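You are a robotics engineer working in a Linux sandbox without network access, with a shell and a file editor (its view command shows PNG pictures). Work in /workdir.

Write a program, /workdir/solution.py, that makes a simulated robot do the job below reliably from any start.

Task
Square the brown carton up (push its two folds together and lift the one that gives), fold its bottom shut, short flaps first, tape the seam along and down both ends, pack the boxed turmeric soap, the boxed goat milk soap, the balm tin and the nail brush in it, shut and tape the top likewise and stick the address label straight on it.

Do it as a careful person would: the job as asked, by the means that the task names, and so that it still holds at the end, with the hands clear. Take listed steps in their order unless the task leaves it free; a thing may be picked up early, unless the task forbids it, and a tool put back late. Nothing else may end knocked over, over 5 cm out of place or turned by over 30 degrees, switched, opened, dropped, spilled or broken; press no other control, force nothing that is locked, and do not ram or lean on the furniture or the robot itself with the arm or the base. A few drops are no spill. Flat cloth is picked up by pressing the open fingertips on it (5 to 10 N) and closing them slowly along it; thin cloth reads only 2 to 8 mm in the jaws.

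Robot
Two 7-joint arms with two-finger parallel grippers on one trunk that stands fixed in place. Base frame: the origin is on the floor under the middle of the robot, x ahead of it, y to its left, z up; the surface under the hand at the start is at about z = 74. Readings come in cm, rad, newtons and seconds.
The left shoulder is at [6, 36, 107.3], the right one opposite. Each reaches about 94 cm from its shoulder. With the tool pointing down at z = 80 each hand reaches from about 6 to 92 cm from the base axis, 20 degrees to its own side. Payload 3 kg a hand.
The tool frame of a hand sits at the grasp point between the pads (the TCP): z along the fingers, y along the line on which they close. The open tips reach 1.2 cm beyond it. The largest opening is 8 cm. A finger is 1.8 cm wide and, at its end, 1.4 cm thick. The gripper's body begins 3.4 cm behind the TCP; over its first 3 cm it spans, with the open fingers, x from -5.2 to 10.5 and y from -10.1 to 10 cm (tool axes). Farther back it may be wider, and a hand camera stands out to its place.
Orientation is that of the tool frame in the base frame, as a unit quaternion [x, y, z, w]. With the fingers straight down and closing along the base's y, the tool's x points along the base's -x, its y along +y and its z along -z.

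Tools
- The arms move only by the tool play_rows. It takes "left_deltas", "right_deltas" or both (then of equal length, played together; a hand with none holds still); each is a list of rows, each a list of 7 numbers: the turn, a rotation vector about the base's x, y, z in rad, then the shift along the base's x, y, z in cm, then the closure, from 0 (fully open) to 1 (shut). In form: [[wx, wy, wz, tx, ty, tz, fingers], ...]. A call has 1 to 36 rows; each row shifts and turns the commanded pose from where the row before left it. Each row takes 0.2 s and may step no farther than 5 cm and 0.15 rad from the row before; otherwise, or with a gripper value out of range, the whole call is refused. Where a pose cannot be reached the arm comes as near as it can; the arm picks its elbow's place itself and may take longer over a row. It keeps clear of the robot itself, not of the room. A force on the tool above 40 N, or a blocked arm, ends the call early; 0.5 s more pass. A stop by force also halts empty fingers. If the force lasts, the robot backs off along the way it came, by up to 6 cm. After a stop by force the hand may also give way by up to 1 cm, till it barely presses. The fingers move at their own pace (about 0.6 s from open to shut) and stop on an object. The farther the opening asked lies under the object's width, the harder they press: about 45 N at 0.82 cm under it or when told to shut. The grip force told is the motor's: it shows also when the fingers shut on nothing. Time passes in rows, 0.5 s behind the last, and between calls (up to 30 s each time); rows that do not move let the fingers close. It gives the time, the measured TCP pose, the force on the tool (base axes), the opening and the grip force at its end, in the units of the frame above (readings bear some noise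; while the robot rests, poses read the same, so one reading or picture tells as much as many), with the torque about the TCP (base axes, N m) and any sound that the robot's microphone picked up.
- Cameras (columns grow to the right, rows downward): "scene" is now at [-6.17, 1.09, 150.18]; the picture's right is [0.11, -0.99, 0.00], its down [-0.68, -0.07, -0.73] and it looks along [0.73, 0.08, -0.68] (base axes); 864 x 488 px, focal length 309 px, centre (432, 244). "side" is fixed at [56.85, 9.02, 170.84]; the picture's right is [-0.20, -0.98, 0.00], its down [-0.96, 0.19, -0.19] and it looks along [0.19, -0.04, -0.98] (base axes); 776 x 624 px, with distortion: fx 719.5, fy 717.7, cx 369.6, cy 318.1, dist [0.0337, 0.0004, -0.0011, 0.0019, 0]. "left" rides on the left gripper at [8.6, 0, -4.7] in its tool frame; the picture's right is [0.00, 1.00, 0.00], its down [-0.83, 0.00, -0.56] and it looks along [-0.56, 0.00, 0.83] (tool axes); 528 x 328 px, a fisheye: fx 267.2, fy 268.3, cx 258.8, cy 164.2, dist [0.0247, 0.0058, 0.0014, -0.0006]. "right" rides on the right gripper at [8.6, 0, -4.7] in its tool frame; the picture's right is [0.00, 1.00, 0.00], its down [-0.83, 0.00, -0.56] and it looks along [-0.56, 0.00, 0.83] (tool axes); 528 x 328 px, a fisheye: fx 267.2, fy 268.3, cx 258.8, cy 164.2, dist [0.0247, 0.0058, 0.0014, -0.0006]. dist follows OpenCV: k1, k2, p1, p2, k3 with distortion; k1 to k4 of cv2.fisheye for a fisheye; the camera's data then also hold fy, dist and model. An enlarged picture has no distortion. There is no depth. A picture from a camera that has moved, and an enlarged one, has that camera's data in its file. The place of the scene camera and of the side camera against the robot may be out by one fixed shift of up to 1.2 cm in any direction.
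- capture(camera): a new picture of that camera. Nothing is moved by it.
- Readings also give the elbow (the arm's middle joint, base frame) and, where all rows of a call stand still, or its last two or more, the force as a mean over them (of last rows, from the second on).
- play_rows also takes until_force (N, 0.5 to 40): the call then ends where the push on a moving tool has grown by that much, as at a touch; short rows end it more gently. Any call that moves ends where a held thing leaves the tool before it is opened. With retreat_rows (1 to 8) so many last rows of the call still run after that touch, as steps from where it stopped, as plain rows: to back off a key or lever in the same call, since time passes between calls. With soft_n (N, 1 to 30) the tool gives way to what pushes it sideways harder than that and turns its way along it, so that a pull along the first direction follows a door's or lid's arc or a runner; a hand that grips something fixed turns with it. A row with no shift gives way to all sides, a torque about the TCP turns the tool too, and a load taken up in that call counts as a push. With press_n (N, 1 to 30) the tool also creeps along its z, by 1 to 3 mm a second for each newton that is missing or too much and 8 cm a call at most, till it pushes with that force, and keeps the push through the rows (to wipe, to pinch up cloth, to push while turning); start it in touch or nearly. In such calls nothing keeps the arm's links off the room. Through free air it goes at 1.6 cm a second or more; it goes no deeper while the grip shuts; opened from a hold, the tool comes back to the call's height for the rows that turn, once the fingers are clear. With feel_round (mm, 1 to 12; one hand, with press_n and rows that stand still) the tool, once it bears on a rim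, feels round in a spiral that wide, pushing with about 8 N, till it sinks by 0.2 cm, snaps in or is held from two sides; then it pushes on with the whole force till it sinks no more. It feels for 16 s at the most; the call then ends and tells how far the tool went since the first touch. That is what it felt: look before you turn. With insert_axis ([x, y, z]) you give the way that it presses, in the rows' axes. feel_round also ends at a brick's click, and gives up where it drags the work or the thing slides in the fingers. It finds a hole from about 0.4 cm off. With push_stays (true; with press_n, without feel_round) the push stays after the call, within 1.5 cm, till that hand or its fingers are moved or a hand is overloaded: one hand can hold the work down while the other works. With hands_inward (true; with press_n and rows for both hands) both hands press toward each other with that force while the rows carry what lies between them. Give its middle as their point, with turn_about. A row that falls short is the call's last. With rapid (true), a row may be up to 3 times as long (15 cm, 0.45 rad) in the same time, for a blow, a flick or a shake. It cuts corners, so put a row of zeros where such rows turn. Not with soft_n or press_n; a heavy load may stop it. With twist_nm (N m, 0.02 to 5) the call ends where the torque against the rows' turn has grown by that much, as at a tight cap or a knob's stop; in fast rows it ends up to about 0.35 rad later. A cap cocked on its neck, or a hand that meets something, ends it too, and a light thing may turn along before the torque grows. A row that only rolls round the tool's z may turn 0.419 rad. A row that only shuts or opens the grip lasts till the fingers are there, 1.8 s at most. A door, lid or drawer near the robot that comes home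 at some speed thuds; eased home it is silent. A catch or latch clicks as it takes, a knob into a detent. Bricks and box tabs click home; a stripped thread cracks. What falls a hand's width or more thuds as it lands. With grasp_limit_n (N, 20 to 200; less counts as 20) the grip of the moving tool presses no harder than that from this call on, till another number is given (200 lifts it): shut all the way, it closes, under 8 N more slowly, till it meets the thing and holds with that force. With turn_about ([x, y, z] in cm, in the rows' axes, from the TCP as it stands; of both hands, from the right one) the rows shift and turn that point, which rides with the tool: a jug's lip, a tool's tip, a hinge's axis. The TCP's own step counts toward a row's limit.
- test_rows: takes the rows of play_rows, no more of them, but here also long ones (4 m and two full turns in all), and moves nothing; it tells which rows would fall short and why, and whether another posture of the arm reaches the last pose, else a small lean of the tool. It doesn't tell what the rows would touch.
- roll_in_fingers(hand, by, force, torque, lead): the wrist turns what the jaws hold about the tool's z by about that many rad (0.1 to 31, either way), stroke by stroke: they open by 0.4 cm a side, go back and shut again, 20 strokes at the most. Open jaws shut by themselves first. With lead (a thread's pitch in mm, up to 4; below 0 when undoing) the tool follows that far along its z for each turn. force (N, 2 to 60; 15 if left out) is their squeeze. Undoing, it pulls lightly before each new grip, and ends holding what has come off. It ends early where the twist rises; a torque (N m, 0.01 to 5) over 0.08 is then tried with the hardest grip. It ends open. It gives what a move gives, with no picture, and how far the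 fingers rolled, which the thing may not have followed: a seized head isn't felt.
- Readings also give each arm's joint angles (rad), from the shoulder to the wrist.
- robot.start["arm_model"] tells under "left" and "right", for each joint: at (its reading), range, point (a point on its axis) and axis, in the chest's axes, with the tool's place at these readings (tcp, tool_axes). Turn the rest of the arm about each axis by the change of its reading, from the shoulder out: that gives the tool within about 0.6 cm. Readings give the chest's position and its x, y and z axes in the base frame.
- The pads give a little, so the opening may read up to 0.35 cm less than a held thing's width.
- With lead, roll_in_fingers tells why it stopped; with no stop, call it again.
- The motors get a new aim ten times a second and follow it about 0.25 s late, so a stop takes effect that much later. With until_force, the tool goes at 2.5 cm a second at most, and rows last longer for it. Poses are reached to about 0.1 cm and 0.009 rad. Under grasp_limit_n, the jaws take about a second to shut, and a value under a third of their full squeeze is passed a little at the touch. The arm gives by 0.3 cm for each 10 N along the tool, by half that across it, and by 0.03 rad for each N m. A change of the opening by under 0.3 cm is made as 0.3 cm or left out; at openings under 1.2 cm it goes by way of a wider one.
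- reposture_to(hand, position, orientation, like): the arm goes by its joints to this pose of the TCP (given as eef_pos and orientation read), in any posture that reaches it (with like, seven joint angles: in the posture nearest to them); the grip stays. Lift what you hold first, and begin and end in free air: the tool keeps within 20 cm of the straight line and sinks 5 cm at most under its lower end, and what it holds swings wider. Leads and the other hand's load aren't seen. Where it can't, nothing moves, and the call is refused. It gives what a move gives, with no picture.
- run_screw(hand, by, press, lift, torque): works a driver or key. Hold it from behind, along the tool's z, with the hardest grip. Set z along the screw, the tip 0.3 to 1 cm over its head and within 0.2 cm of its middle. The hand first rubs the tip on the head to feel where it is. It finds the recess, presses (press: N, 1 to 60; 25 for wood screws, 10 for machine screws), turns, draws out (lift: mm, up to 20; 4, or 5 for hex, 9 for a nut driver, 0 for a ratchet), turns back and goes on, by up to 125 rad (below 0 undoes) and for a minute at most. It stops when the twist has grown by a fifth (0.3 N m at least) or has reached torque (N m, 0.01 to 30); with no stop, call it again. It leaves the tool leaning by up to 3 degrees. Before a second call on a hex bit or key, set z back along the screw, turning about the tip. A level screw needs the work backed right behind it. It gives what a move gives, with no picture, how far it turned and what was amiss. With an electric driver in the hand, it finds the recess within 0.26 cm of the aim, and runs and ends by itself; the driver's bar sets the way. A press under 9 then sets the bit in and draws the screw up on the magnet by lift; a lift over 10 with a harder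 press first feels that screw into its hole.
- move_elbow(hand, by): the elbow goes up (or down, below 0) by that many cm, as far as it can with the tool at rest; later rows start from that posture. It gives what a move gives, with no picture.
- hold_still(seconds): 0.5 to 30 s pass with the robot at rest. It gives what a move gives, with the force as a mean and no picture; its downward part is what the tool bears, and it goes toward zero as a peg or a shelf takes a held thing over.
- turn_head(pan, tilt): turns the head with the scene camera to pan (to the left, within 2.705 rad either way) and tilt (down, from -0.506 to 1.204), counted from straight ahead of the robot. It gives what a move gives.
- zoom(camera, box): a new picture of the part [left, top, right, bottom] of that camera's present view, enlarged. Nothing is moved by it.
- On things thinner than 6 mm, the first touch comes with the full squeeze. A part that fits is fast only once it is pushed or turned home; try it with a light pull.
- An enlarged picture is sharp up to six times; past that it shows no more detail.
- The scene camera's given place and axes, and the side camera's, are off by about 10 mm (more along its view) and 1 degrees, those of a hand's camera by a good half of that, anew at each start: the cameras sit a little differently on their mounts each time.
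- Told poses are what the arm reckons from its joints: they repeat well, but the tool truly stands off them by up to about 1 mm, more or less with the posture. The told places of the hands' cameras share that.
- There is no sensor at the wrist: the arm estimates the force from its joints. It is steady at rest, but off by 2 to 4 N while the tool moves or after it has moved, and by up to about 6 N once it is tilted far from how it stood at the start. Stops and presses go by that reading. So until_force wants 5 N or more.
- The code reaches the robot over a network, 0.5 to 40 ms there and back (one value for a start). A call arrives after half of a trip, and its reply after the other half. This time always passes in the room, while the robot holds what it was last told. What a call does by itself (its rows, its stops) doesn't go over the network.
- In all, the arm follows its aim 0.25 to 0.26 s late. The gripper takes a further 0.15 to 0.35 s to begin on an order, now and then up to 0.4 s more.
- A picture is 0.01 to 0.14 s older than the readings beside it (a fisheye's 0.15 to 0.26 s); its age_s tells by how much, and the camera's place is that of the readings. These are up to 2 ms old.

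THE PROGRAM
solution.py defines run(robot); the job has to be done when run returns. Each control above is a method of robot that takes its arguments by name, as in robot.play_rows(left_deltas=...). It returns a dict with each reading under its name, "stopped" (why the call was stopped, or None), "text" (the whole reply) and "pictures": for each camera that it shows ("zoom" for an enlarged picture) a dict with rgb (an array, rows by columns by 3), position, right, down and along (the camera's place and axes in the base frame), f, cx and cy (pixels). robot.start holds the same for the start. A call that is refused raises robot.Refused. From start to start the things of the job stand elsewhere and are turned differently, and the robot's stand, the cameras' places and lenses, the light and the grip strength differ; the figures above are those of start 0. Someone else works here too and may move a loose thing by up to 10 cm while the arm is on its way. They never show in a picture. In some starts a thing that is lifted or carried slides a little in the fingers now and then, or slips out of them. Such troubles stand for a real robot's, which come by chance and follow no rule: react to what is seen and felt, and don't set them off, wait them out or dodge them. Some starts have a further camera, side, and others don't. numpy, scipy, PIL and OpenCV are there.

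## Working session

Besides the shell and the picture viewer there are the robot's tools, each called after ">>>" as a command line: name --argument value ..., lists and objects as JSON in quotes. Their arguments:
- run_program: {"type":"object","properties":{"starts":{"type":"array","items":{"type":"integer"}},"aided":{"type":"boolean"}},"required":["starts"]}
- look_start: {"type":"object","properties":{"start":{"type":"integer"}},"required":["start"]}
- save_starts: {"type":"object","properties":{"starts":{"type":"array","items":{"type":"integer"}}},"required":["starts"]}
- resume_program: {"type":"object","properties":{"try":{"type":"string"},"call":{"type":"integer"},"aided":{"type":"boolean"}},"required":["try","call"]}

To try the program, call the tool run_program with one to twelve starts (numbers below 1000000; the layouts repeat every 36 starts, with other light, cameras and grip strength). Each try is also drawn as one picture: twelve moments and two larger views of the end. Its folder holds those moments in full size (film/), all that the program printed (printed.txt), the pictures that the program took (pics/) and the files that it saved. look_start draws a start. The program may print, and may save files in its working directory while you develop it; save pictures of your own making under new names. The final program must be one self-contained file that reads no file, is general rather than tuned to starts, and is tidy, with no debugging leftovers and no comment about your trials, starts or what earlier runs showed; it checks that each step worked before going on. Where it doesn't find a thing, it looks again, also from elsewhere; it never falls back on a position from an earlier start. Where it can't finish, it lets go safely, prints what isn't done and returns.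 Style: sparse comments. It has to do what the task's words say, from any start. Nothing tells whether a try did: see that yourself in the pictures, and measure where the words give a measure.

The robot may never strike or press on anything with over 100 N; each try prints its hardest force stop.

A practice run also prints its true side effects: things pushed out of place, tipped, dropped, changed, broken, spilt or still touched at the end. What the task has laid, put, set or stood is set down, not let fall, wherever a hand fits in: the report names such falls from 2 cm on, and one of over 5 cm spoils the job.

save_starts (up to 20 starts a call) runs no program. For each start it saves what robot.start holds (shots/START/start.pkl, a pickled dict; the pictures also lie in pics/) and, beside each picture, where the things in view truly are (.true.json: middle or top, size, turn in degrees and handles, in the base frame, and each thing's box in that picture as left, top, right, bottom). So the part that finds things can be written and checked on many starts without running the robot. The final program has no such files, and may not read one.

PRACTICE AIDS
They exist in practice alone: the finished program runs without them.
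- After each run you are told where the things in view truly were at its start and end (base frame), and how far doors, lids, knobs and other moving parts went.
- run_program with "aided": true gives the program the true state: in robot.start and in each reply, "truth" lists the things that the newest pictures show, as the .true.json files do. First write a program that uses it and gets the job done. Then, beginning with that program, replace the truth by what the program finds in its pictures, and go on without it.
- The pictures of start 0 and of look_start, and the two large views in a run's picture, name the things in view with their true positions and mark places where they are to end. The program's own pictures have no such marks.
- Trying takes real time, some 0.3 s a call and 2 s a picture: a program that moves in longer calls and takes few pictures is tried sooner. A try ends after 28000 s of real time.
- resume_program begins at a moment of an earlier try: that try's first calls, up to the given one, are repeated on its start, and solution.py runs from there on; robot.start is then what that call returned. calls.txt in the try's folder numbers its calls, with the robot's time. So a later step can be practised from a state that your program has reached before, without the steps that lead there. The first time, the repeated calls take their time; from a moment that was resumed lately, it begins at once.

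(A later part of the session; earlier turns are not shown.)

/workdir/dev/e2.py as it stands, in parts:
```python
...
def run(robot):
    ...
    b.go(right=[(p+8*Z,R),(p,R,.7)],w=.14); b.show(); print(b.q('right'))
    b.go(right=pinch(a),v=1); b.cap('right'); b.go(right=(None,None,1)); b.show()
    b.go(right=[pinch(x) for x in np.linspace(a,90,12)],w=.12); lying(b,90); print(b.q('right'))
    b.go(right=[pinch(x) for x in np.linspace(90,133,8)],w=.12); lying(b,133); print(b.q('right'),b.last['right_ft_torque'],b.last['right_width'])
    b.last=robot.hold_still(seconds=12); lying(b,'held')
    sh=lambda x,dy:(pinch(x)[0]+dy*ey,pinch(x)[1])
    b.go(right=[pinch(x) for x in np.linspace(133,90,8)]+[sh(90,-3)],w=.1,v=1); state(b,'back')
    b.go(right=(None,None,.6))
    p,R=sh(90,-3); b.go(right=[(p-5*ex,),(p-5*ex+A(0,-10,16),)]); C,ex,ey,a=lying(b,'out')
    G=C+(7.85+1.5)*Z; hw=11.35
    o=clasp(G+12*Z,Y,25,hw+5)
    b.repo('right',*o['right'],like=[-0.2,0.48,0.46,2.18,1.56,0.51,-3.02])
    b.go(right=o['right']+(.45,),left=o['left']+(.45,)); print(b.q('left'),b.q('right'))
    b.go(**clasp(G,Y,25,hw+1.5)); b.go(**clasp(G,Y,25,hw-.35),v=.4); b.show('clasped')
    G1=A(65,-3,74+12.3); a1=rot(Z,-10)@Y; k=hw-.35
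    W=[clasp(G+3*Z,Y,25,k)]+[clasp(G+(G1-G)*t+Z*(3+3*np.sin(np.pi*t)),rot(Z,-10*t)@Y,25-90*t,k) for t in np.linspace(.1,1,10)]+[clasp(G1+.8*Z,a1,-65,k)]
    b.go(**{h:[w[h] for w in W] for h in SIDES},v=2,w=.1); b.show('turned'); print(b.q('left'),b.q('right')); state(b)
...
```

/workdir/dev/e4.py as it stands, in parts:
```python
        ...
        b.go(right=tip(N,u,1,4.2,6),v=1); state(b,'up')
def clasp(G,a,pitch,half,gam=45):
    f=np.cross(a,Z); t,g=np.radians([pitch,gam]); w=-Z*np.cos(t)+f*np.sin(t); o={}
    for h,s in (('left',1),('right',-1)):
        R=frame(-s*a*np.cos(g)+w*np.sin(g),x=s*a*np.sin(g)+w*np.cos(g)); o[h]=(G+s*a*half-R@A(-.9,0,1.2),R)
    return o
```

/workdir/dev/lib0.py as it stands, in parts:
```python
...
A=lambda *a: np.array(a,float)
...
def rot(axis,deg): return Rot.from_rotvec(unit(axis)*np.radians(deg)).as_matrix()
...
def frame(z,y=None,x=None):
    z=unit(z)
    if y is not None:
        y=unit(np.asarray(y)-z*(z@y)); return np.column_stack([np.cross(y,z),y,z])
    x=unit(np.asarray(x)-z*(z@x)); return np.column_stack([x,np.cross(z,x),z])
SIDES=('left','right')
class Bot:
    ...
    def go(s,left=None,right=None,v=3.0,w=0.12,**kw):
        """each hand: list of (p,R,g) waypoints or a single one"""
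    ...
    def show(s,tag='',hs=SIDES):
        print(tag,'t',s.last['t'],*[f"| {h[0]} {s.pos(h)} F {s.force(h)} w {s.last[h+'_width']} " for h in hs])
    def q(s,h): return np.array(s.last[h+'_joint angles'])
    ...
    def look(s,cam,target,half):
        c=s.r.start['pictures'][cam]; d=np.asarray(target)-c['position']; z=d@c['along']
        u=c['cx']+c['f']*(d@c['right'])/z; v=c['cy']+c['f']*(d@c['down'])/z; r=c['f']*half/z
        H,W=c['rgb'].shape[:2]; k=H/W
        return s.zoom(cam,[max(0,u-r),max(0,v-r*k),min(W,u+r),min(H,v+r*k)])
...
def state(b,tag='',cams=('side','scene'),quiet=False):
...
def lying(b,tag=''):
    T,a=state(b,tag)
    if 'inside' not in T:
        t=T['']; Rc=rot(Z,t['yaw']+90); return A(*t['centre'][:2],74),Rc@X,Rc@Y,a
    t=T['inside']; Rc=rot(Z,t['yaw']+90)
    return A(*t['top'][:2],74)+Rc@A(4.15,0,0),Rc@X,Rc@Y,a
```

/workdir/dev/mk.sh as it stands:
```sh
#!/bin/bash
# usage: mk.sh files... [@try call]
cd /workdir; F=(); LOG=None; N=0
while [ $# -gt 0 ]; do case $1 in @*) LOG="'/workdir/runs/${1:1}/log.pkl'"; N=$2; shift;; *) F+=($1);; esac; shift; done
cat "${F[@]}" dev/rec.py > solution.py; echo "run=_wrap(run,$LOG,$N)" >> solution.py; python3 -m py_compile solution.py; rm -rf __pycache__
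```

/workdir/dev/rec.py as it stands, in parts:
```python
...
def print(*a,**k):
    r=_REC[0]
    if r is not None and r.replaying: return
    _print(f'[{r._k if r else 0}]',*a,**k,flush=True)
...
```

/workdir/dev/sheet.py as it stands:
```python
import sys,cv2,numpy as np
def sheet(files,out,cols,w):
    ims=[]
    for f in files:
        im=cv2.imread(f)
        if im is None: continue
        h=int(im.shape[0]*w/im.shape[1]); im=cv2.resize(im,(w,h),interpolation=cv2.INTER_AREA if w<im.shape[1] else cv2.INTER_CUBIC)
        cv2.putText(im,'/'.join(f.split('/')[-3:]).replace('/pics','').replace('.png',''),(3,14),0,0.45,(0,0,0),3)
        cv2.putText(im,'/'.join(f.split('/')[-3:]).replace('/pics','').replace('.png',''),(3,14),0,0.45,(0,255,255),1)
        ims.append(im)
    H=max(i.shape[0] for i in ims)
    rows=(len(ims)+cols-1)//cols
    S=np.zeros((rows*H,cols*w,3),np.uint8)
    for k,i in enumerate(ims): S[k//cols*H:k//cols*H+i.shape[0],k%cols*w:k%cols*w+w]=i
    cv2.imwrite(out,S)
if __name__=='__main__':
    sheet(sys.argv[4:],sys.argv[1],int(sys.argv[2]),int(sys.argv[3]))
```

View /workdir/runs/031_start26/film.png

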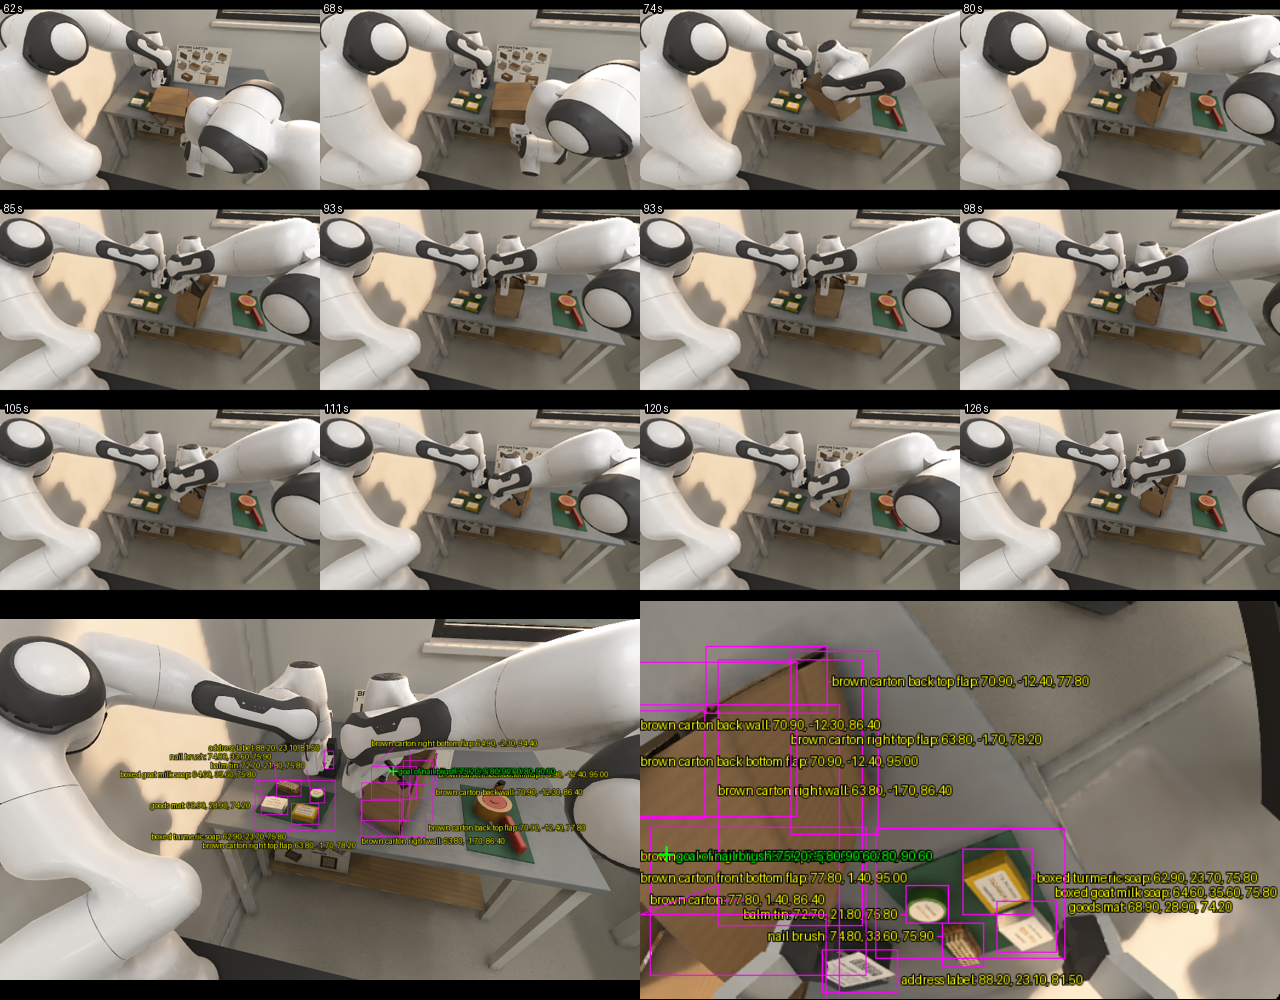

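```bash
cd /workdir; cat >> dev/lib0.py <<'E'
def standing(b,tag=''):
    """centre G, unit u to the far end, v to the left"""
    T,a=state(b,tag)
    if '' in T: t=T['']; k=''
    else: t=T['back wall']; k='b'
    if 'inside' in T:
        G=A(*T['inside']['top']); yaw=T['inside']['yaw']
    else:
        yaw=t['yaw']; G=None
    u=rot(Z,yaw)@X; u=u*np.sign(u[0]); v=np.cross(Z,u)
    if G is None:
        if '' in T and 'back wall' in T: G=(A(*T['']['centre'])+A(*T['back wall']['centre']))/2
        else: G=A(*t['centre']); G=G+7.67*v*np.sign((A(66,-3,0)-G)@v)
    G[2]=0
    return G,u,v
E
python3 - <<'E'
s=open('dev/e2.py').read()
i=s.index("    p,R=sh(90,-3); b.go(right=[(p-5*ex,)"); j=s.index("def clasp")
s=s[:i]+"""    p,R=sh(90,-3); b.go(right=(p-4.5*ex,),left=(A(48,36,105),)); C,ex,ey,a=lying(b,'out')
    R=frame(ex,x=-ey); p=C-11.0*ex+15.5*Z
    b.go(right=[(p-4.5*ex,R,.5)],w=.14); b.go(right=(p,),v=1.2); b.go(right=(None,None,1)); b.show(); print(b.q('right'))
    Cc=C+7.85*Z; off=R.T@(Cc-p); R0=R
    def hold(c,Q): return (c-Q@R0@off,Q@R0)
    G1=A(66,-3,86.3)
    W=[hold(Cc+4*Z,np.eye(3))]+[hold(Cc+(G1-Cc)*u+Z*(4+4*np.sin(np.pi*u)),rot(Z,-110*u**2)@rot(Y,90*u)) for u in np.linspace(0,1,13)[1:]]
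    b.go(right=W,v=2,w=.12); state(b,'air'); print(b.q('right'),b.last['right_elbow'])
    Q=rot(Z,-110)@rot(Y,90)
    b.go(right=[hold(G1+1.2*Z,Q),hold(G1+.1*Z,Q)],v=.7); b.show()
    b.go(right=(None,None,.5)); b.go(right=(b.p['right']+A(0,0,5),))
    G,u,v=standing(b,'free')
    zh=86.4+4.45
    def tip(H,n,side,a,h):
        y=rot(Z,-15*side)@n; R=frame(-Z,x=rot(Z,-90*side)@y); p=H+a*n-5.3*y; p[2]=zh+h+1.2
        return (p,R,0)
    for side in (1,-1):
        n=side*u; H=G-11.2*n+zh*Z; R=frame(-Z,x=-v); ax=np.cross(Z,n)
        def at(f,r=6.5): Q=rot(ax,f); return (H+Q@(r*Z),Q@R)
        b.go(right=[(b.p['right']*A(1,1,0)+104*Z,),at(0,12)+(.5,)],w=.14); b.go(right=at(0),v=1.5); b.go(right=(None,None,1)); state(b,'pinched')
        b.go(right=[at(f) for f in (9,18,27,36)],w=.1); state(b,'36'); b.show(); print(b.last['right_ft_torque'])
        b.go(right=(None,None,.8)); b.go(right=[at(36,10.5),tip(H,n,side,3.9,8.5)],v=2,w=.14); state(b,'let')
        for h in (4,2,0):
            b.go(right=tip(H,n,side,3.9,h),v=.8); state(b,h)
        if side==1:
            b.go(right=tip(H,n,side,3.9,5),v=1); state(b,'up')
        b.go(right=tip(H,n,side,3.9,-2.8),v=.8); state(b,'deep'); b.last=robot.hold_still(seconds=5)
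        b.go(right=tip(H,n,side,3.9,9),v=1.5); G,u,v=standing(b,'up')
    b.look('scene',G1,30)
"""+s[j:]
open('dev/e4.py','w').write(s)
E
dev/mk.sh dev/lib0.py dev/e4.py @026_start26 35
```

```text
(no output)
```

>>> resume_program --try "026_start26" --call 35 --aided true

```text
start 26: the program ran to its end; ended at 133 s after 54 calls; force stops 0; side effects: none; picture: runs/032_start26/film.png
truly, at the start (base frame, cm): brown carton middle [68.6, -0.9, 74.2], turned -103.0 degrees; boxed turmeric soap middle [62.9, 23.7, 75.8], turned -96.0 degrees; brown carton inside top [64.5, 0.1, 81.8], turned -103.0 degrees; boxed goat milk soap middle [64.6, 35.6, 75.8], turned -91.0 degrees; balm tin middle [72.7, 21.8, 75.8], turned -98.0 degrees; nail brush middle [74.8, 33.6, 75.9], turned -104.0 degrees; address label middle [88.2, 23.1, 81.5], turned -93.0 degrees; brown carton back bottom flap middle [56.7, -13.5, 75.1], turned to 0.0 degrees (shut 90.0, open 0.0); brown carton front bottom flap middle [60.2, 1.1, 74.2], turned to 0.0 degrees (shut 90.0, open 0.0); brown carton right bottom flap middle [56.3, -17.0, 74.4], turned to -0.0 degrees (shut 90.0, open 0.0); brown carton left bottom flap middle [61.4, 4.4, 74.8], turned to 0.0 degrees (shut 90.0, open 0.0); brown carton back wall middle [65.1, -15.5, 75.1], turned to 178.0 degrees (shut 90.0, open 0.0); brown carton left wall middle [69.4, 2.5, 74.8], turned to 2.0 degrees (shut 90.0, open 0.0); brown carton back top flap middle [73.5, -17.5, 75.1], turned to 0.0 degrees (shut 90.0, open 0.0); goods mat middle [68.9, 28.9, 74.2], turned -98.0 degrees; brown carton front top flap middle [77.0, -2.9, 74.2], turned to 0.0 degrees (shut 90.0, open 0.0)
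truly, at the end (base frame, cm): brown carton middle [77.3, 1.2, 86.4], turned 164.0 degrees; boxed turmeric soap middle [62.9, 23.7, 75.8], turned -96.0 degrees; brown carton inside top [75.2, -6.1, 90.6], turned 164.0 degrees; boxed goat milk soap middle [64.6, 35.6, 75.8], turned -91.0 degrees; balm tin middle [72.7, 21.8, 75.8], turned -98.0 degrees; nail brush middle [74.8, 33.6, 75.9], turned -104.0 degrees; address label middle [88.2, 23.1, 81.5], turned -93.0 degrees; brown carton left bottom flap middle [85.0, -8.9, 94.6], turned to -0.1 degrees (shut 90.0, open 0.0); brown carton front bottom flap middle [77.3, 1.2, 95.0], turned to 0.6 degrees (shut 90.0, open 0.0); brown carton left wall middle [85.0, -8.9, 86.4], turned to 82.3 degrees (shut 90.0, open 0.0); brown carton back bottom flap middle [71.2, -12.9, 95.0], turned to -1.2 degrees (shut 90.0, open 0.0); brown carton back wall middle [71.2, -12.8, 86.4], turned to 97.7 degrees (shut 90.0, open 0.0); brown carton left top flap middle [85.0, -8.9, 78.2], turned to -0.0 degrees (shut 90.0, open 0.0); brown carton right bottom flap middle [64.5, -3.1, 94.5], turned to 16.4 degrees (shut 90.0, open 0.0); brown carton front top flap middle [77.3, 1.2, 77.8], turned to 1.3 degrees (shut 90.0, open 0.0); brown carton right wall middle [63.5, -2.7, 86.4], turned to 82.3 degrees (shut 90.0, open 0.0)
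truly, parts that move: brown carton back bottom flap turns from 90 (shut) to 0 (open) degrees: 0 at the start, -3.2 to 0.2 on the way, -1.2 at the end; brown carton front bottom flap turns from 90 (shut) to 0 (open) degrees: 0 at the start, 0 to 0.6 on the way, 0.6 at the end; brown carton right bottom flap turns from 90 (shut) to 0 (open) degrees: -0 at the start, -0.4 to 37.1 on the way, 16.4 at the end; brown carton left bottom flap turns from 90 (shut) to 0 (open) degrees: 0 at the start, -0.1 to 0 on the way, -0.1 at the end; brown carton back wall turns from 90 (shut) to 0 (open) degrees: 178 at the start, 47 to 178 on the way, 97.7 at the end; brown carton left wall turns from 90 (shut) to 0 (open) degrees: 2 at the start, 2 to 133 on the way, 82.3 at the end; brown carton back top flap turns from 90 (shut) to 0 (open) degrees: 0 at the start, -1.1 to 0.6 on the way, -1.1 at the end; brown carton front top flap turns from 90 (shut) to 0 (open) degrees: 0 at the start, 0 to 1.5 on the way, 1.3 at the end
ed as far as the arm can: row 10 (row 10: the arm is stretched; short by 1.3 cm and 0.017 rad)
[70]    >> right hand out of reach, approached as far as the arm can: row 1 (row 1: the arm is stretched; short by 1.1 cm and 0.0 rad)
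[72] pinched th 82.3 kB-1 fB1 fT1 lB-0 lT-0 rB16 | in [75.2, -6.1, 90.6] 164.0 | c [77.3, 1.2, 86.4] 164.0 90 Fl [-0.1  0.9 -1.7] Fr [-0.6  0.4 -0.8]
[73]    >> right hand out of reach, approached as far as the arm can: row 2 (row 2: the arm is stretched; short by 1.9 cm and 0.035 rad)
[74] 36 th 82.3 kB-1 fB1 fT1 lB-0 lT-0 rB16 | in [75.2, -6.1, 90.6] 164.0 | c [77.3, 1.2, 86.4] 164.0 90 Fl [-1.3  1.2 -2.1] Fr [-0.8  0.4  1.1]
[74]  t 119.1 | l [ 48.13  35.86 105.1 ] F [-1.3  1.2 -2.1] w 4.84  | r [ 81.57  -7.85 100.39] F [-0.8  0.4  1.1] w 0.0 
[74] [-0.02, -0.05, 0.01]
[76]    >> right hand out of reach, approached as far as the arm can: row 8 (row 8: the arm is stretched; short by 1.3 cm and 0.105 rad)
[77] let th 82.3 kB-1 fB1 fT1 lB-0 lT-0 rB16 | in [75.2, -6.1, 90.6] 164.0 | c [77.3, 1.2, 86.4] 164.0 90 Fl [-1.   0.4 -2.1] Fr [-1.   1.   0.7]
[78]    >> right hand out of reach, approached as far as the arm can: row 1 (row 1: the arm is stretched; short by 0.7 cm and 0.035 rad)
[79] 4 th 82.3 kB-1 fB1 fT1 lB-0 lT-0 rB16 | in [75.2, -6.1, 90.6] 164.0 | c [77.3, 1.2, 86.4] 164.0 90 Fl [ 1.3  1.2 -0.7] Fr [-1.2  1.2  2.3]
[80]    >> right hand out of reach, approached as far as the arm can: row 1 (row 1: the arm is stretched; short by 0.6 cm and 0.017 rad)
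[81] 2 th 82.3 kB-1 fB1 fT1 lB-0 lT-0 rB16 | in [75.2, -6.1, 90.6] 164.0 | c [77.3, 1.2, 86.4] 164.0 90 Fl [ 1.3  1.4 -0.7] Fr [-0.8  1.5  1.5]
[82]    >> right hand out of reach, approached as far as the arm can: row 1 (row 1: the arm is stretched; short by 0.7 cm and 0.017 rad)
[83] 0 th 82.3 kB-1 fB1 fT1 lB-0 lT-0 rB16 | in [75.2, -6.1, 90.6] 164.0 | c [77.3, 1.2, 86.4] 164.0 90 Fl [ 1.2  1.3 -0.6] Fr [-0.6  1.3  1.6]
[84]    >> right hand out of reach, approached as far as the arm can: row 1 (row 1: the arm is stretched; short by 0.5 cm and 0.017 rad)
[85] deep th 82.3 kB-1 fB1 fT1 lB-0 lT-0 rB16 | in [75.2, -6.1, 90.6] 164.0 | c [77.3, 1.2, 86.4] 164.0 90 Fl [ 0.3  2.5 -0.7] Fr [-1.3  2.   0. ]
[87]    >> right hand out of reach, approached as far as the arm can: row 1 (row 1: the arm is stretched; short by 1.1 cm and 0.07 rad)
[88] up th 82.3 kB-1 fB1 fT1 lB-0 lT-0 rB16 | in [75.2, -6.1, 90.6] 164.0 | c [77.3, 1.2, 86.4] 164.0 90 Fl [-0.8  2.3 -0.2] Fr [ 0.4  0.3 -0.5]
```

```bash
cd /workdir; cat $(ls -d runs/* | tail -1)/printed.txt | cut -c1-250 | head -24
```

```text
[37] out th 88.9 kB0 kT0 fB1 fT0 lB0 rB0 rT0 | in None None | c [62.1, -1.3, 74.2] -90.0 0 Fl [-0.7  0.2  0.3] Fr [-4.8  1.6  3.1]
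[40]  t 75.5 | l [ 48.13  35.83 105.1 ] F [-1.7  1.7  0.6] w 4.84  | r [51.08 -1.33 89.53] F [-4.9  2.1  2.1] w 0.33 
[40] [ 1.    0.45 -0.07  2.38 -2.17  1.37  1.33]
[42] air th 86.2 kB-2 kT0 fB1 lB0 rB0 rT0 | in [66.6, -3.3, 94.2] 160.0 | c [69.1, 3.7, 89.6] 160.0 87 Fl [-1.7 -1.   0.1] Fr [-0.3 -0.1 -0.8]
[42] [ 0.51  0.3  -0.1   1.82  0.03  1.03  0.75] [21.41, -28.3, 135.11]
[43]  t 83.9 | l [ 48.14  35.84 105.1 ] F [-1.7 -1.   0.2] w 4.84  | r [ 63.35 -10.24  97.52] F [-1.4  0.2  1.6] w 0.33 
[46] free th 85.9 kB0 kT-0 fB1 lB0 rB0 rT0 | in [66.6, -3.3, 90.6] 160.0 | c [69.2, 3.9, 86.4] 160.0 90 Fl [-1.2  0.8  0.2] Fr [-1.5  1.5  0.5]
[50] pinched th 86.9 kB0 kT-0 fB1 fT0 lB0 rB-0 rT0 | in [67.1, -2.9, 90.6] 163.0 | c [69.3, 4.5, 86.4] 163.0 90 Fl [-2.   0.5  0.6] Fr [-0.3  0.9  0.8]
[52] 36 th 86.4 kB0 kT-0 fB1 lB0 rB35 rT0 | in [67.3, -2.9, 90.6] 164.0 | c [69.5, 4.5, 86.4] 164.0 90 Fl [-1.7  0.5  0.4] Fr [0.  1.6 3.1]
[52]  t 94.1 | l [ 48.12  35.85 105.1 ] F [-1.7  0.5  0.4] w 4.84  | r [59.65 -0.89 96.19] F [0.  1.6 3.1] w 0.33 
[52] [-0.46, -0.35, -0.04]
[55] let th 82.1 kB0 kT-0 fB1 fT1 lB0 rB12 rT0 | in [70.3, -3.8, 90.6] 164.0 | c [72.4, 3.5, 86.4] 164.0 90 Fl [0.3 0.7 0.1] Fr [-1.2  0.3  1.6]
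[57] 4 th 81.9 kB-0 kT-0 fB1 fT1 lB-0 rB19 rT0 | in [70.5, -4.0, 90.6] 163.0 | c [72.7, 3.4, 86.4] 163.0 90 Fl [-0.1  0.4 -0.4] Fr [-1.7  2.2  3. ]
[59] 2 th 81.7 kB-1 kT0 fB1 fT1 lB-0 rB26 rT0 | in [70.6, -4.0, 90.6] 163.0 | c [72.8, 3.4, 86.4] 163.0 90 Fl [ 0.   0.4 -0.4] Fr [-2.9  2.8  8.7]
[61] 0 th 81.9 kB-3 kT-0 fB1 fT2 lB-0 rB37 rT0 | in [70.7, -3.9, 90.6] 163.0 | c [72.8, 3.4, 86.4] 163.0 90 Fl [-0.1  0.5 -0.3] Fr [-3.7  2.2 22.2]
[63] up th 81.9 kB-2 kT1 fB1 fT0 lB-0 rB16 rT0 | in [72.4, -4.9, 90.6] 164.0 | c [74.5, 2.5, 86.4] 164.0 90 Fl [-0.3  2.  -1.8] Fr [ 0.5 -0.2  0. ]
[65] deep th 82.3 kB-1 kT-1 fB1 fT1 rB16 rT0 | in [75.2, -6.1, 90.6] 164.0 | c [77.3, 1.2, 86.4] 164.0 90 Fl [-0.3  2.  -0.6] Fr [-1.2  0.8  1.1]
[68] up th 82.3 kB-1 kT-1 fB1 fT1 lB-0 rB16 rT0 | in [75.2, -6.1, 90.6] 164.0 | c [77.3, 1.2, 86.4] 164.0 90 Fl [-1.1  2.1 -0.5] Fr [-2.3  1.  -1.1]
[69]    >> right hand out of reach, approached as far as the arm can: row 10 (row 10: the arm is stretched; short by 1.3 cm and 0.017 rad)
[70]    >> right hand out of reach, approached as far as the arm can: row 1 (row 1: the arm is stretched; short by 1.1 cm and 0.0 rad)
[72] pinched th 82.3 kB-1 fB1 fT1 lB-0 lT-0 rB16 | in [75.2, -6.1, 90.6] 164.0 | c [77.3, 1.2, 86.4] 164.0 90 Fl [-0.1  0.9 -1.7] Fr [-0.6  0.4 -0.8]
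[73]    >> right hand out of reach, approached as far as the arm can: row 2 (row 2: the arm is stretched; short by 1.9 cm and 0.035 rad)
[74] 36 th 82.3 kB-1 fB1 fT1 lB-0 lT-0 rB16 | in [75.2, -6.1, 90.6] 164.0 | c [77.3, 1.2, 86.4] 164.0 90 Fl [-1.3  1.2 -2.1] Fr [-0.8  0.4  1.1]
[74]  t 119.1 | l [ 48.13  35.86 105.1 ] F [-1.3  1.2 -2.1] w 4.84  | r [ 81.57  -7.85 100.39] F [-0.8  0.4  1.1] w 0.0 
```

```bash
cd /workdir; python3 - <<'E'
s=open('dev/e4.py').read()
i=s.index("    for side in (1,-1):"); j=s.index("def clasp")
s=s[:i]+"""    for side in (-1,1):
        n=side*u; H=G-11.2*n+zh*Z; R=frame(-Z,x=-v)
        def at(f,r=7.3): t=np.radians(f); return (H+r*np.cos(t)*Z+7.5*np.sin(t)*n+1.2*Z,R,1)
        b.go(right=[(b.p['right']*A(1,1,0)+102*Z,),at(0,9.5)],w=.14); b.go(right=at(0,7.25),v=.6); b.show()
        for W in ((5,10,15,20),(30,40,50,60,68)):
            b.go(right=[at(f) for f in W],v=.7); state(b,W[-1])
        b.go(right=[(b.p['right']+4*Z,),tip(H,n,side,3.9,6.5)],v=2,w=.14); state(b,'let')
        for h in (1.5,-1.6):
            b.go(right=tip(H,n,side,3.9,h),v=.8); state(b,h)
        b.last=robot.hold_still(seconds=3)
        b.go(right=tip(H,n,side,3.9,9),v=1.5); G,u,v=standing(b,'up')
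    b.go(right=(A(60,-25,104),))
    b.look('scene',G1,30)
"""+s[j:]
open('dev/e4.py','w').write(s)
E
dev/mk.sh dev/lib0.py dev/e4.py @032_start26 46
```

```text
(no output)
```

>>> resume_program --try "032_start26" --call 46 --aided true

```text
start 26: the program ran to its end; ended at 128 s after 32 calls; force stops 0; side effects: none; picture: runs/033_start26/film.png
truly, at the start (base frame, cm): brown carton middle [68.6, -0.9, 74.2], turned -103.0 degrees; boxed turmeric soap middle [62.9, 23.7, 75.8], turned -96.0 degrees; brown carton inside top [64.5, 0.1, 81.8], turned -103.0 degrees; boxed goat milk soap middle [64.6, 35.6, 75.8], turned -91.0 degrees; balm tin middle [72.7, 21.8, 75.8], turned -98.0 degrees; nail brush middle [74.8, 33.6, 75.9], turned -104.0 degrees; address label middle [88.2, 23.1, 81.5], turned -93.0 degrees; brown carton back bottom flap middle [56.7, -13.5, 75.1], turned to 0.0 degrees (shut 90.0, open 0.0); brown carton front bottom flap middle [60.2, 1.1, 74.2], turned to 0.0 degrees (shut 90.0, open 0.0); brown carton right bottom flap middle [56.3, -17.0, 74.4], turned to -0.0 degrees (shut 90.0, open 0.0); brown carton left bottom flap middle [61.4, 4.4, 74.8], turned to 0.0 degrees (shut 90.0, open 0.0); brown carton back wall middle [65.1, -15.5, 75.1], turned to 178.0 degrees (shut 90.0, open 0.0); brown carton left wall middle [69.4, 2.5, 74.8], turned to 2.0 degrees (shut 90.0, open 0.0); brown carton back top flap middle [73.5, -17.5, 75.1], turned to 0.0 degrees (shut 90.0, open 0.0); goods mat middle [68.9, 28.9, 74.2], turned -98.0 degrees; brown carton front top flap middle [77.0, -2.9, 74.2], turned to 0.0 degrees (shut 90.0, open 0.0)
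truly, at the end (base frame, cm): brown carton middle [68.8, 4.3, 86.4], turned 159.0 degrees; boxed turmeric soap middle [62.9, 23.7, 75.8], turned -96.0 degrees; brown carton inside top [66.1, -2.9, 90.6], turned 159.0 degrees; boxed goat milk soap middle [64.6, 35.6, 75.8], turned -91.0 degrees; balm tin middle [72.7, 21.8, 75.8], turned -98.0 degrees; nail brush middle [74.8, 33.6, 75.9], turned -104.0 degrees; address label middle [88.2, 23.1, 81.5], turned -93.0 degrees; brown carton back bottom flap middle [62.8, -9.9, 95.0], turned to 0.2 degrees (shut 90.0, open 0.0); brown carton back wall middle [62.8, -9.9, 86.4], turned to 92.6 degrees (shut 90.0, open 0.0); brown carton left bottom flap middle [73.4, -5.5, 93.0], turned to 55.6 degrees (shut 90.0, open 0.0); brown carton right bottom flap middle [58.7, -0.3, 92.0], turned to 72.3 degrees (shut 90.0, open 0.0); brown carton left wall middle [76.3, -6.8, 86.4], turned to 87.4 degrees (shut 90.0, open 0.0); brown carton back top flap middle [62.8, -9.8, 77.8], turned to 0.7 degrees (shut 90.0, open 0.0); brown carton right wall middle [55.3, 1.1, 86.4], turned to 87.4 degrees (shut 90.0, open 0.0); brown carton front bottom flap middle [68.8, 4.3, 95.0], turned to -0.5 degrees (shut 90.0, open 0.0); red tape gun middle [74.5, -40.4, 77.4], turned 7.0 degrees
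truly, parts that move: brown carton back bottom flap turns from 90 (shut) to 0 (open) degrees: 0 at the start, -2 to 0.2 on the way, 0.2 at the end; brown carton front bottom flap turns from 90 (shut) to 0 (open) degrees: 0 at the start, -0.5 to 0.6 on the way, -0.5 at the end; brown carton right bottom flap turns from 90 (shut) to 0 (open) degrees: -0 at the start, -0.1 to 127.1 on the way, 72.3 at the end; brown carton left bottom flap turns from 90 (shut) to 0 (open) degrees: 0 at the start, -0.1 to 99.5 on the way, 55.6 at the end; brown carton back wall turns from 90 (shut) to 0 (open) degrees: 178 at the start, 47 to 178 on the way, 92.6 at the end; brown carton left wall turns from 90 (shut) to 0 (open) degrees: 2 at the start, 2 to 133 on the way, 87.4 at the end; brown carton back top flap turns from 90 (shut) to 0 (open) degrees: 0 at the start, 0 to 1.6 on the way, 0.7 at the end; brown carton front top flap turns from 90 (shut) to 0 (open) degrees: 0 at the start, -0.5 to 1.5 on the way, 1.1 at the end
[46] free th 85.9 kB0 kT-0 fB1 lB0 rB0 rT0 | in [66.6, -3.3, 90.6] 160.0 | c [69.2, 3.9, 86.4] 160.0 90 Fl [-1.2  0.8  0.2] Fr [-1.5  1.5  0.5]
[48]  t 90.7 | l [ 48.13  35.85 105.07] F [-2.2  2.2  0.1] w 4.84  | r [77.17 -7.27 99.63] F [-0.8  0.8  5.1] w 0.0 
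[50] 20 th 86.5 kB0 fB1 fT0 lB15 lT0 rB0 | in [66.1, -3.2, 90.6] 160.0 | c [68.7, 4.0, 86.4] 160.0 90 Fl [-1.   1.8 -0.6] Fr [1.9 1.5 4.8]
[52] 68 th 87.1 kB0 fB-0 fT-0 lB69 lT0 rB0 | in [66.4, -3.3, 90.8] 160.0 | c [69.0, 3.9, 86.6] 160.0 90 Fl [-1.9  1.6  0.5] Fr [-0.7  0.7  3.5]
[54] let th 87.3 kB0 kT2 fB-0 fT-0 lB32 lT-0 rB0 | in [64.7, -2.7, 90.6] 160.0 | c [67.3, 4.5, 86.4] 160.0 90 Fl [-0.8  0.8 -0.3] Fr [-2.2  1.1  0.6]
[56] 1.5 th 87.3 kB0 kT2 fB-0 fT-0 lB49 lT-0 rB0 | in [64.7, -2.7, 90.6] 160.0 | c [67.3, 4.5, 86.4] 160.0 90 Fl [-0.7  0.7 -0.3] Fr [0.3 1.7 7.1]
[58] -1.6 th 87.4 kB0 kT1 fB-0 fT0 lB97 lT-0 rB0 | in [65.3, -2.9, 91.0] 160.0 | c [67.8, 4.3, 86.8] 160.0 90 Fl [-0.8  0.6 -0.3] Fr [-0.1  0.4 24.7]
[61] up th 87.4 kB0 kT2 fB-0 fT-0 lB56 lT-0 rB0 | in [65.0, -2.8, 90.6] 159.0 | c [67.7, 4.3, 86.4] 159.0 90 Fl [-1.   1.  -0.5] Fr [-2.2  2.  -0.4]
[63]  t 109.8 | l [ 48.11  35.87 105.06] F [-1.   2.1 -1.5] w 4.84  | r [54.61  1.13 99.67] F [-0.6 -1.   4.5] w 0.0 
[65] 20 th 87.5 kB0 kT0 fB-0 lB56 rB17 rT0 | in [65.3, -2.7, 90.6] 159.0 | c [68.1, 4.4, 86.4] 159.0 90 Fl [-1.   2.1 -1.5] Fr [-2.4  1.4  7.5]
[67] 68 th 87.5 kB0 kT0 fB-0 lB56 rB68 rT0 | in [65.1, -2.5, 90.8] 159.0 | c [67.9, 4.6, 86.6] 159.0 90 Fl [-1.   1.7 -0.8] Fr [-0.1 -1.8  3.6]
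[69] let th 87.4 kB0 kT0 fB-0 fT1 lB56 rB32 rT0 | in [66.7, -3.2, 90.6] 159.0 | c [69.4, 4.0, 86.4] 159.0 90 Fl [ 0.   0.7 -0.3] Fr [ 0.1 -0.2  1. ]
[71] 1.5 th 87.4 kB0 kT0 fB-0 fT1 lB56 rB60 rT0 | in [66.6, -3.2, 90.6] 159.0 | c [69.4, 4.0, 86.4] 159.0 90 Fl [0.3 1.2 0. ] Fr [-0.3 -0.1  5.8]
[73] -1.6 th 87.4 kB0 kT0 fB-0 fT2 lB56 rB125 rT0 | in [66.3, -3.0, 90.9] 159.0 | c [69.1, 4.1, 86.7] 159.0 90 Fl [0.2 1.3 0.1] Fr [ 0.  -2.  11.2]
[76] up th 87.4 kB0 kT1 fB-0 fT1 lB56 rB72 rT0 | in [66.1, -2.9, 90.6] 159.0 | c [68.8, 4.3, 86.4] 159.0 90 Fl [ 0.   0.4 -0.5] Fr [ 0.   0.  -0.9]
```

```bash
cd /workdir; python3 - <<'E'
s=open('dev/e4.py').read()
j=s.index("def clasp")
s=s[:j]+"""    zl=86.4+4.8
    def lf(f,r,gam=38,du=-2,gap=1.35):
        o={}; t=np.radians(f); g=np.radians(gam)
        for h,s in (('left',1),('right',-1)):
            R=frame(-s*v*np.cos(g)-Z*np.sin(g),x=s*v*np.sin(g)-Z*np.cos(g))
            c=G+du*u+s*v*(7.67-r*np.sin(t)+gap*np.cos(t))+Z*(zl+r*np.cos(t)+gap*np.sin(t))
            o[h]=(c-R@A(0,0,.3),R,.4)
        return o
    def many(W): return {h:[w[h] for w in W] for h in SIDES}
    b.go(**lf(0,8,gap=9),w=.14); print(b.q('left'),b.q('right'))
    b.go(**lf(0,5.5,gap=2.5))
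    for f,r in ((15,5.5),(30,5.2),(50,4.5),(70,4),(80,3.6),(90,3.6)):
        b.go(**lf(f,r),v=.5); state(b,f)
    print(b.q('left'),b.q('right'),b.last['left_elbow'])
    b.look('scene',G1,30)
    b.last=robot.hold_still(seconds=8)
    b.go(**many([lf(60,4.5),lf(30,5,gap=3),lf(20,5,gap=8)]),v=1); state(b,'rel')
    b.look('scene',G1,30)
"""+s[j:]
open('dev/e4.py','w').write(s)
E
dev/mk.sh dev/lib0.py dev/e4.py @033_start26 78
```

```text
(no output)
```

>>> resume_program --try "033_start26" --call 78 --aided true

```text
start 26: the program ran to its end; ended at 154 s after 19 calls; force stops 6, the hardest at 52 N; side effects: order carton back bottom is still touched; order carton front bottom is still touched; picture: runs/034_start26/film.png
truly, at the start (base frame, cm): brown carton middle [68.6, -0.9, 74.2], turned -103.0 degrees; boxed turmeric soap middle [62.9, 23.7, 75.8], turned -96.0 degrees; brown carton inside top [64.5, 0.1, 81.8], turned -103.0 degrees; boxed goat milk soap middle [64.6, 35.6, 75.8], turned -91.0 degrees; balm tin middle [72.7, 21.8, 75.8], turned -98.0 degrees; nail brush middle [74.8, 33.6, 75.9], turned -104.0 degrees; address label middle [88.2, 23.1, 81.5], turned -93.0 degrees; brown carton back bottom flap middle [56.7, -13.5, 75.1], turned to 0.0 degrees (shut 90.0, open 0.0); brown carton front bottom flap middle [60.2, 1.1, 74.2], turned to 0.0 degrees (shut 90.0, open 0.0); brown carton right bottom flap middle [56.3, -17.0, 74.4], turned to -0.0 degrees (shut 90.0, open 0.0); brown carton left bottom flap middle [61.4, 4.4, 74.8], turned to 0.0 degrees (shut 90.0, open 0.0); brown carton back wall middle [65.1, -15.5, 75.1], turned to 178.0 degrees (shut 90.0, open 0.0); brown carton left wall middle [69.4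, 2.5, 74.8], turned to 2.0 degrees (shut 90.0, open 0.0); brown carton back top flap middle [73.5, -17.5, 75.1], turned to 0.0 degrees (shut 90.0, open 0.0); goods mat middle [68.9, 28.9, 74.2], turned -98.0 degrees; brown carton front top flap middle [77.0, -2.9, 74.2], turned to 0.0 degrees (shut 90.0, open 0.0)
truly, at the end (base frame, cm): brown carton middle [68.4, 5.3, 86.4], turned 160.0 degrees; boxed turmeric soap middle [62.9, 23.7, 75.8], turned -96.0 degrees; brown carton inside top [65.7, -1.9, 90.6], turned 160.0 degrees; boxed goat milk soap middle [64.6, 35.6, 75.8], turned -91.0 degrees; balm tin middle [72.7, 21.8, 75.8], turned -98.0 degrees; nail brush middle [74.8, 33.6, 75.9], turned -104.0 degrees; address label middle [88.2, 23.1, 81.5], turned -93.0 degrees; brown carton front bottom flap middle [68.3, 5.0, 95.0], turned to 5.3 degrees (shut 90.0, open 0.0); brown carton back bottom flap middle [63.2, -8.9, 95.0], turned to 4.0 degrees (shut 90.0, open 0.0); brown carton back wall middle [63.1, -9.1, 86.4], turned to 89.7 degrees (shut 90.0, open 0.0); brown carton right bottom flap middle [58.7, 0.7, 92.0], turned to 72.1 degrees (shut 90.0, open 0.0); brown carton left bottom flap middle [73.3, -4.7, 93.0], turned to 55.8 degrees (shut 90.0, open 0.0); brown carton right wall middle [55.3, 2.0, 86.4], turned to 90.3 degrees (shut 90.0, open 0.0); brown carton left wall middle [76.3, -5.8, 86.4], turned to 90.3 degrees (shut 90.0, open 0.0); brown carton back top flap middle [63.1, -9.1, 77.8], turned to 0.1 degrees (shut 90.0, open 0.0); brown carton front top flap middle [68.3, 5.2, 77.8], turned to 1.5 degrees (shut 90.0, open 0.0)
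truly, parts that move: brown carton back bottom flap turns from 90 (shut) to 0 (open) degrees: 0 at the start, 0 to 5.3 on the way, 4 at the end; brown carton front bottom flap turns from 90 (shut) to 0 (open) degrees: 0 at the start, -0.5 to 5.3 on the way, 5.3 at the end; brown carton right bottom flap turns from 90 (shut) to 0 (open) degrees: -0 at the start, -0 to 127.1 on the way, 72.1 at the end; brown carton left bottom flap turns from 90 (shut) to 0 (open) degrees: 0 at the start, -0.1 to 99.5 on the way, 55.8 at the end; brown carton back wall turns from 90 (shut) to 0 (open) degrees: 178 at the start, 89.7 to 178 on the way, 89.7 at the end; brown carton left wall turns from 90 (shut) to 0 (open) degrees: 2 at the start, 2 to 90.3 on the way, 90.3 at the end; brown carton back top flap turns from 90 (shut) to 0 (open) degrees: 0 at the start, -0.4 to 1.6 on the way, 0.1 at the end; brown carton front top flap turns from 90 (shut) to 0 (open) degrees: 0 at the start, -0.5 to 2.1 on the way, 1.5 at the end
[79] [-0.19  0.67  0.42  1.49  0.65  1.31 -2.03] [ 0.24  0.02 -0.04  2.38  1.42  0.74 -2.13]
[82] 15 th 89.6 kB5 kT1 fB4 fT2 lB56 rB72 | in [65.7, -2.7, 90.6] 159.0 | c [68.4, 4.5, 86.4] 159.0 90 Fl [ 4.8 20.3  2.6] Fr [ -9.8 -14.8   2.9]
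[83]    >> stopped in row 3 (right hand): the force on the tool passed its limit at 44 N (the readings are from after the stop); the commanded pose is now the measured one
[84] 30 th 89.7 kB5 kT-0 fB4 fT2 lB56 rB72 | in [65.7, -2.5, 90.6] 159.0 | c [68.4, 4.7, 86.4] 159.0 90 Fl [-1.8  5.   2. ] Fr [-2.7  0.8  1.2]
[85]    >> stopped in row 7 (left hand): the force on the tool passed its limit at 48 N (the readings are from after the stop); the commanded pose is now the measured one
[86] 50 th 89.7 kB5 kT-0 fB4 fT2 lB56 rB72 | in [65.7, -2.2, 90.6] 159.0 | c [68.4, 4.9, 86.4] 159.0 90 Fl [-0.2  5.4  2. ] Fr [-1.6 -1.7  1. ]
[87]    >> stopped in row 7 (left hand): the force on the tool passed its limit at 43 N (the readings are from after the stop); the commanded pose is now the measured one
[88] 70 th 89.9 kB5 kT-0 fB5 fT2 lB56 rB72 | in [65.7, -2.1, 90.6] 160.0 | c [68.4, 5.1, 86.4] 160.0 90 Fl [0.4 6.3 3. ] Fr [-3.2 -1.6  2.7]
[89]    >> stopped in row 7 (left hand): the force on the tool passed its limit at 43 N (the readings are from after the stop); the commanded pose is now the measured one
[90] 80 th 90.0 kB4 kT0 fB5 fT1 lB56 rB72 | in [65.7, -2.0, 90.6] 160.0 | c [68.4, 5.2, 86.4] 160.0 90 Fl [-0.3  6.6  0.9] Fr [-3.2 -3.7  2.7]
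[91]    >> stopped in row 7 (left hand): the force on the tool passed its limit at 45 N (the readings are from after the stop); the commanded pose is now the measured one
[92] 90 th 90.2 kB4 kT0 fB5 fT1 lB56 rB72 | in [65.7, -2.0, 90.6] 160.0 | c [68.4, 5.2, 86.4] 160.0 90 Fl [-0.2  7.5  2.1] Fr [-3.  -1.8  2.5]
[92] [-0.12  0.69  0.46  1.59  0.66  1.1  -2.05] [ 0.3   0.3   0.05  2.15  1.52  0.61 -2.17] [32.19, 35.52, 126.82]
[95]    >> stopped in row 5 (left hand): the force on the tool passed its limit at 52 N (the readings are from after the stop); the commanded pose is now the measured one
[96] rel th 90.3 kB4 kT0 fB5 fT2 lB56 rB72 | in [65.7, -1.9, 90.6] 160.0 | c [68.4, 5.3, 86.4] 160.0 90 Fl [0.6 7.3 2.8] Fr [-4.1 -5.5  2.9]
```

```bash
cd /workdir; R=$(ls -d runs/* | tail -1); python3 dev/sheet.py dev/s.png 2 800 runs/033_start26/pics/*zoom.png $R/pics/*_zoom.png $(ls $R/pics/*side.png | tail -1)
```

```text
(no output)
```

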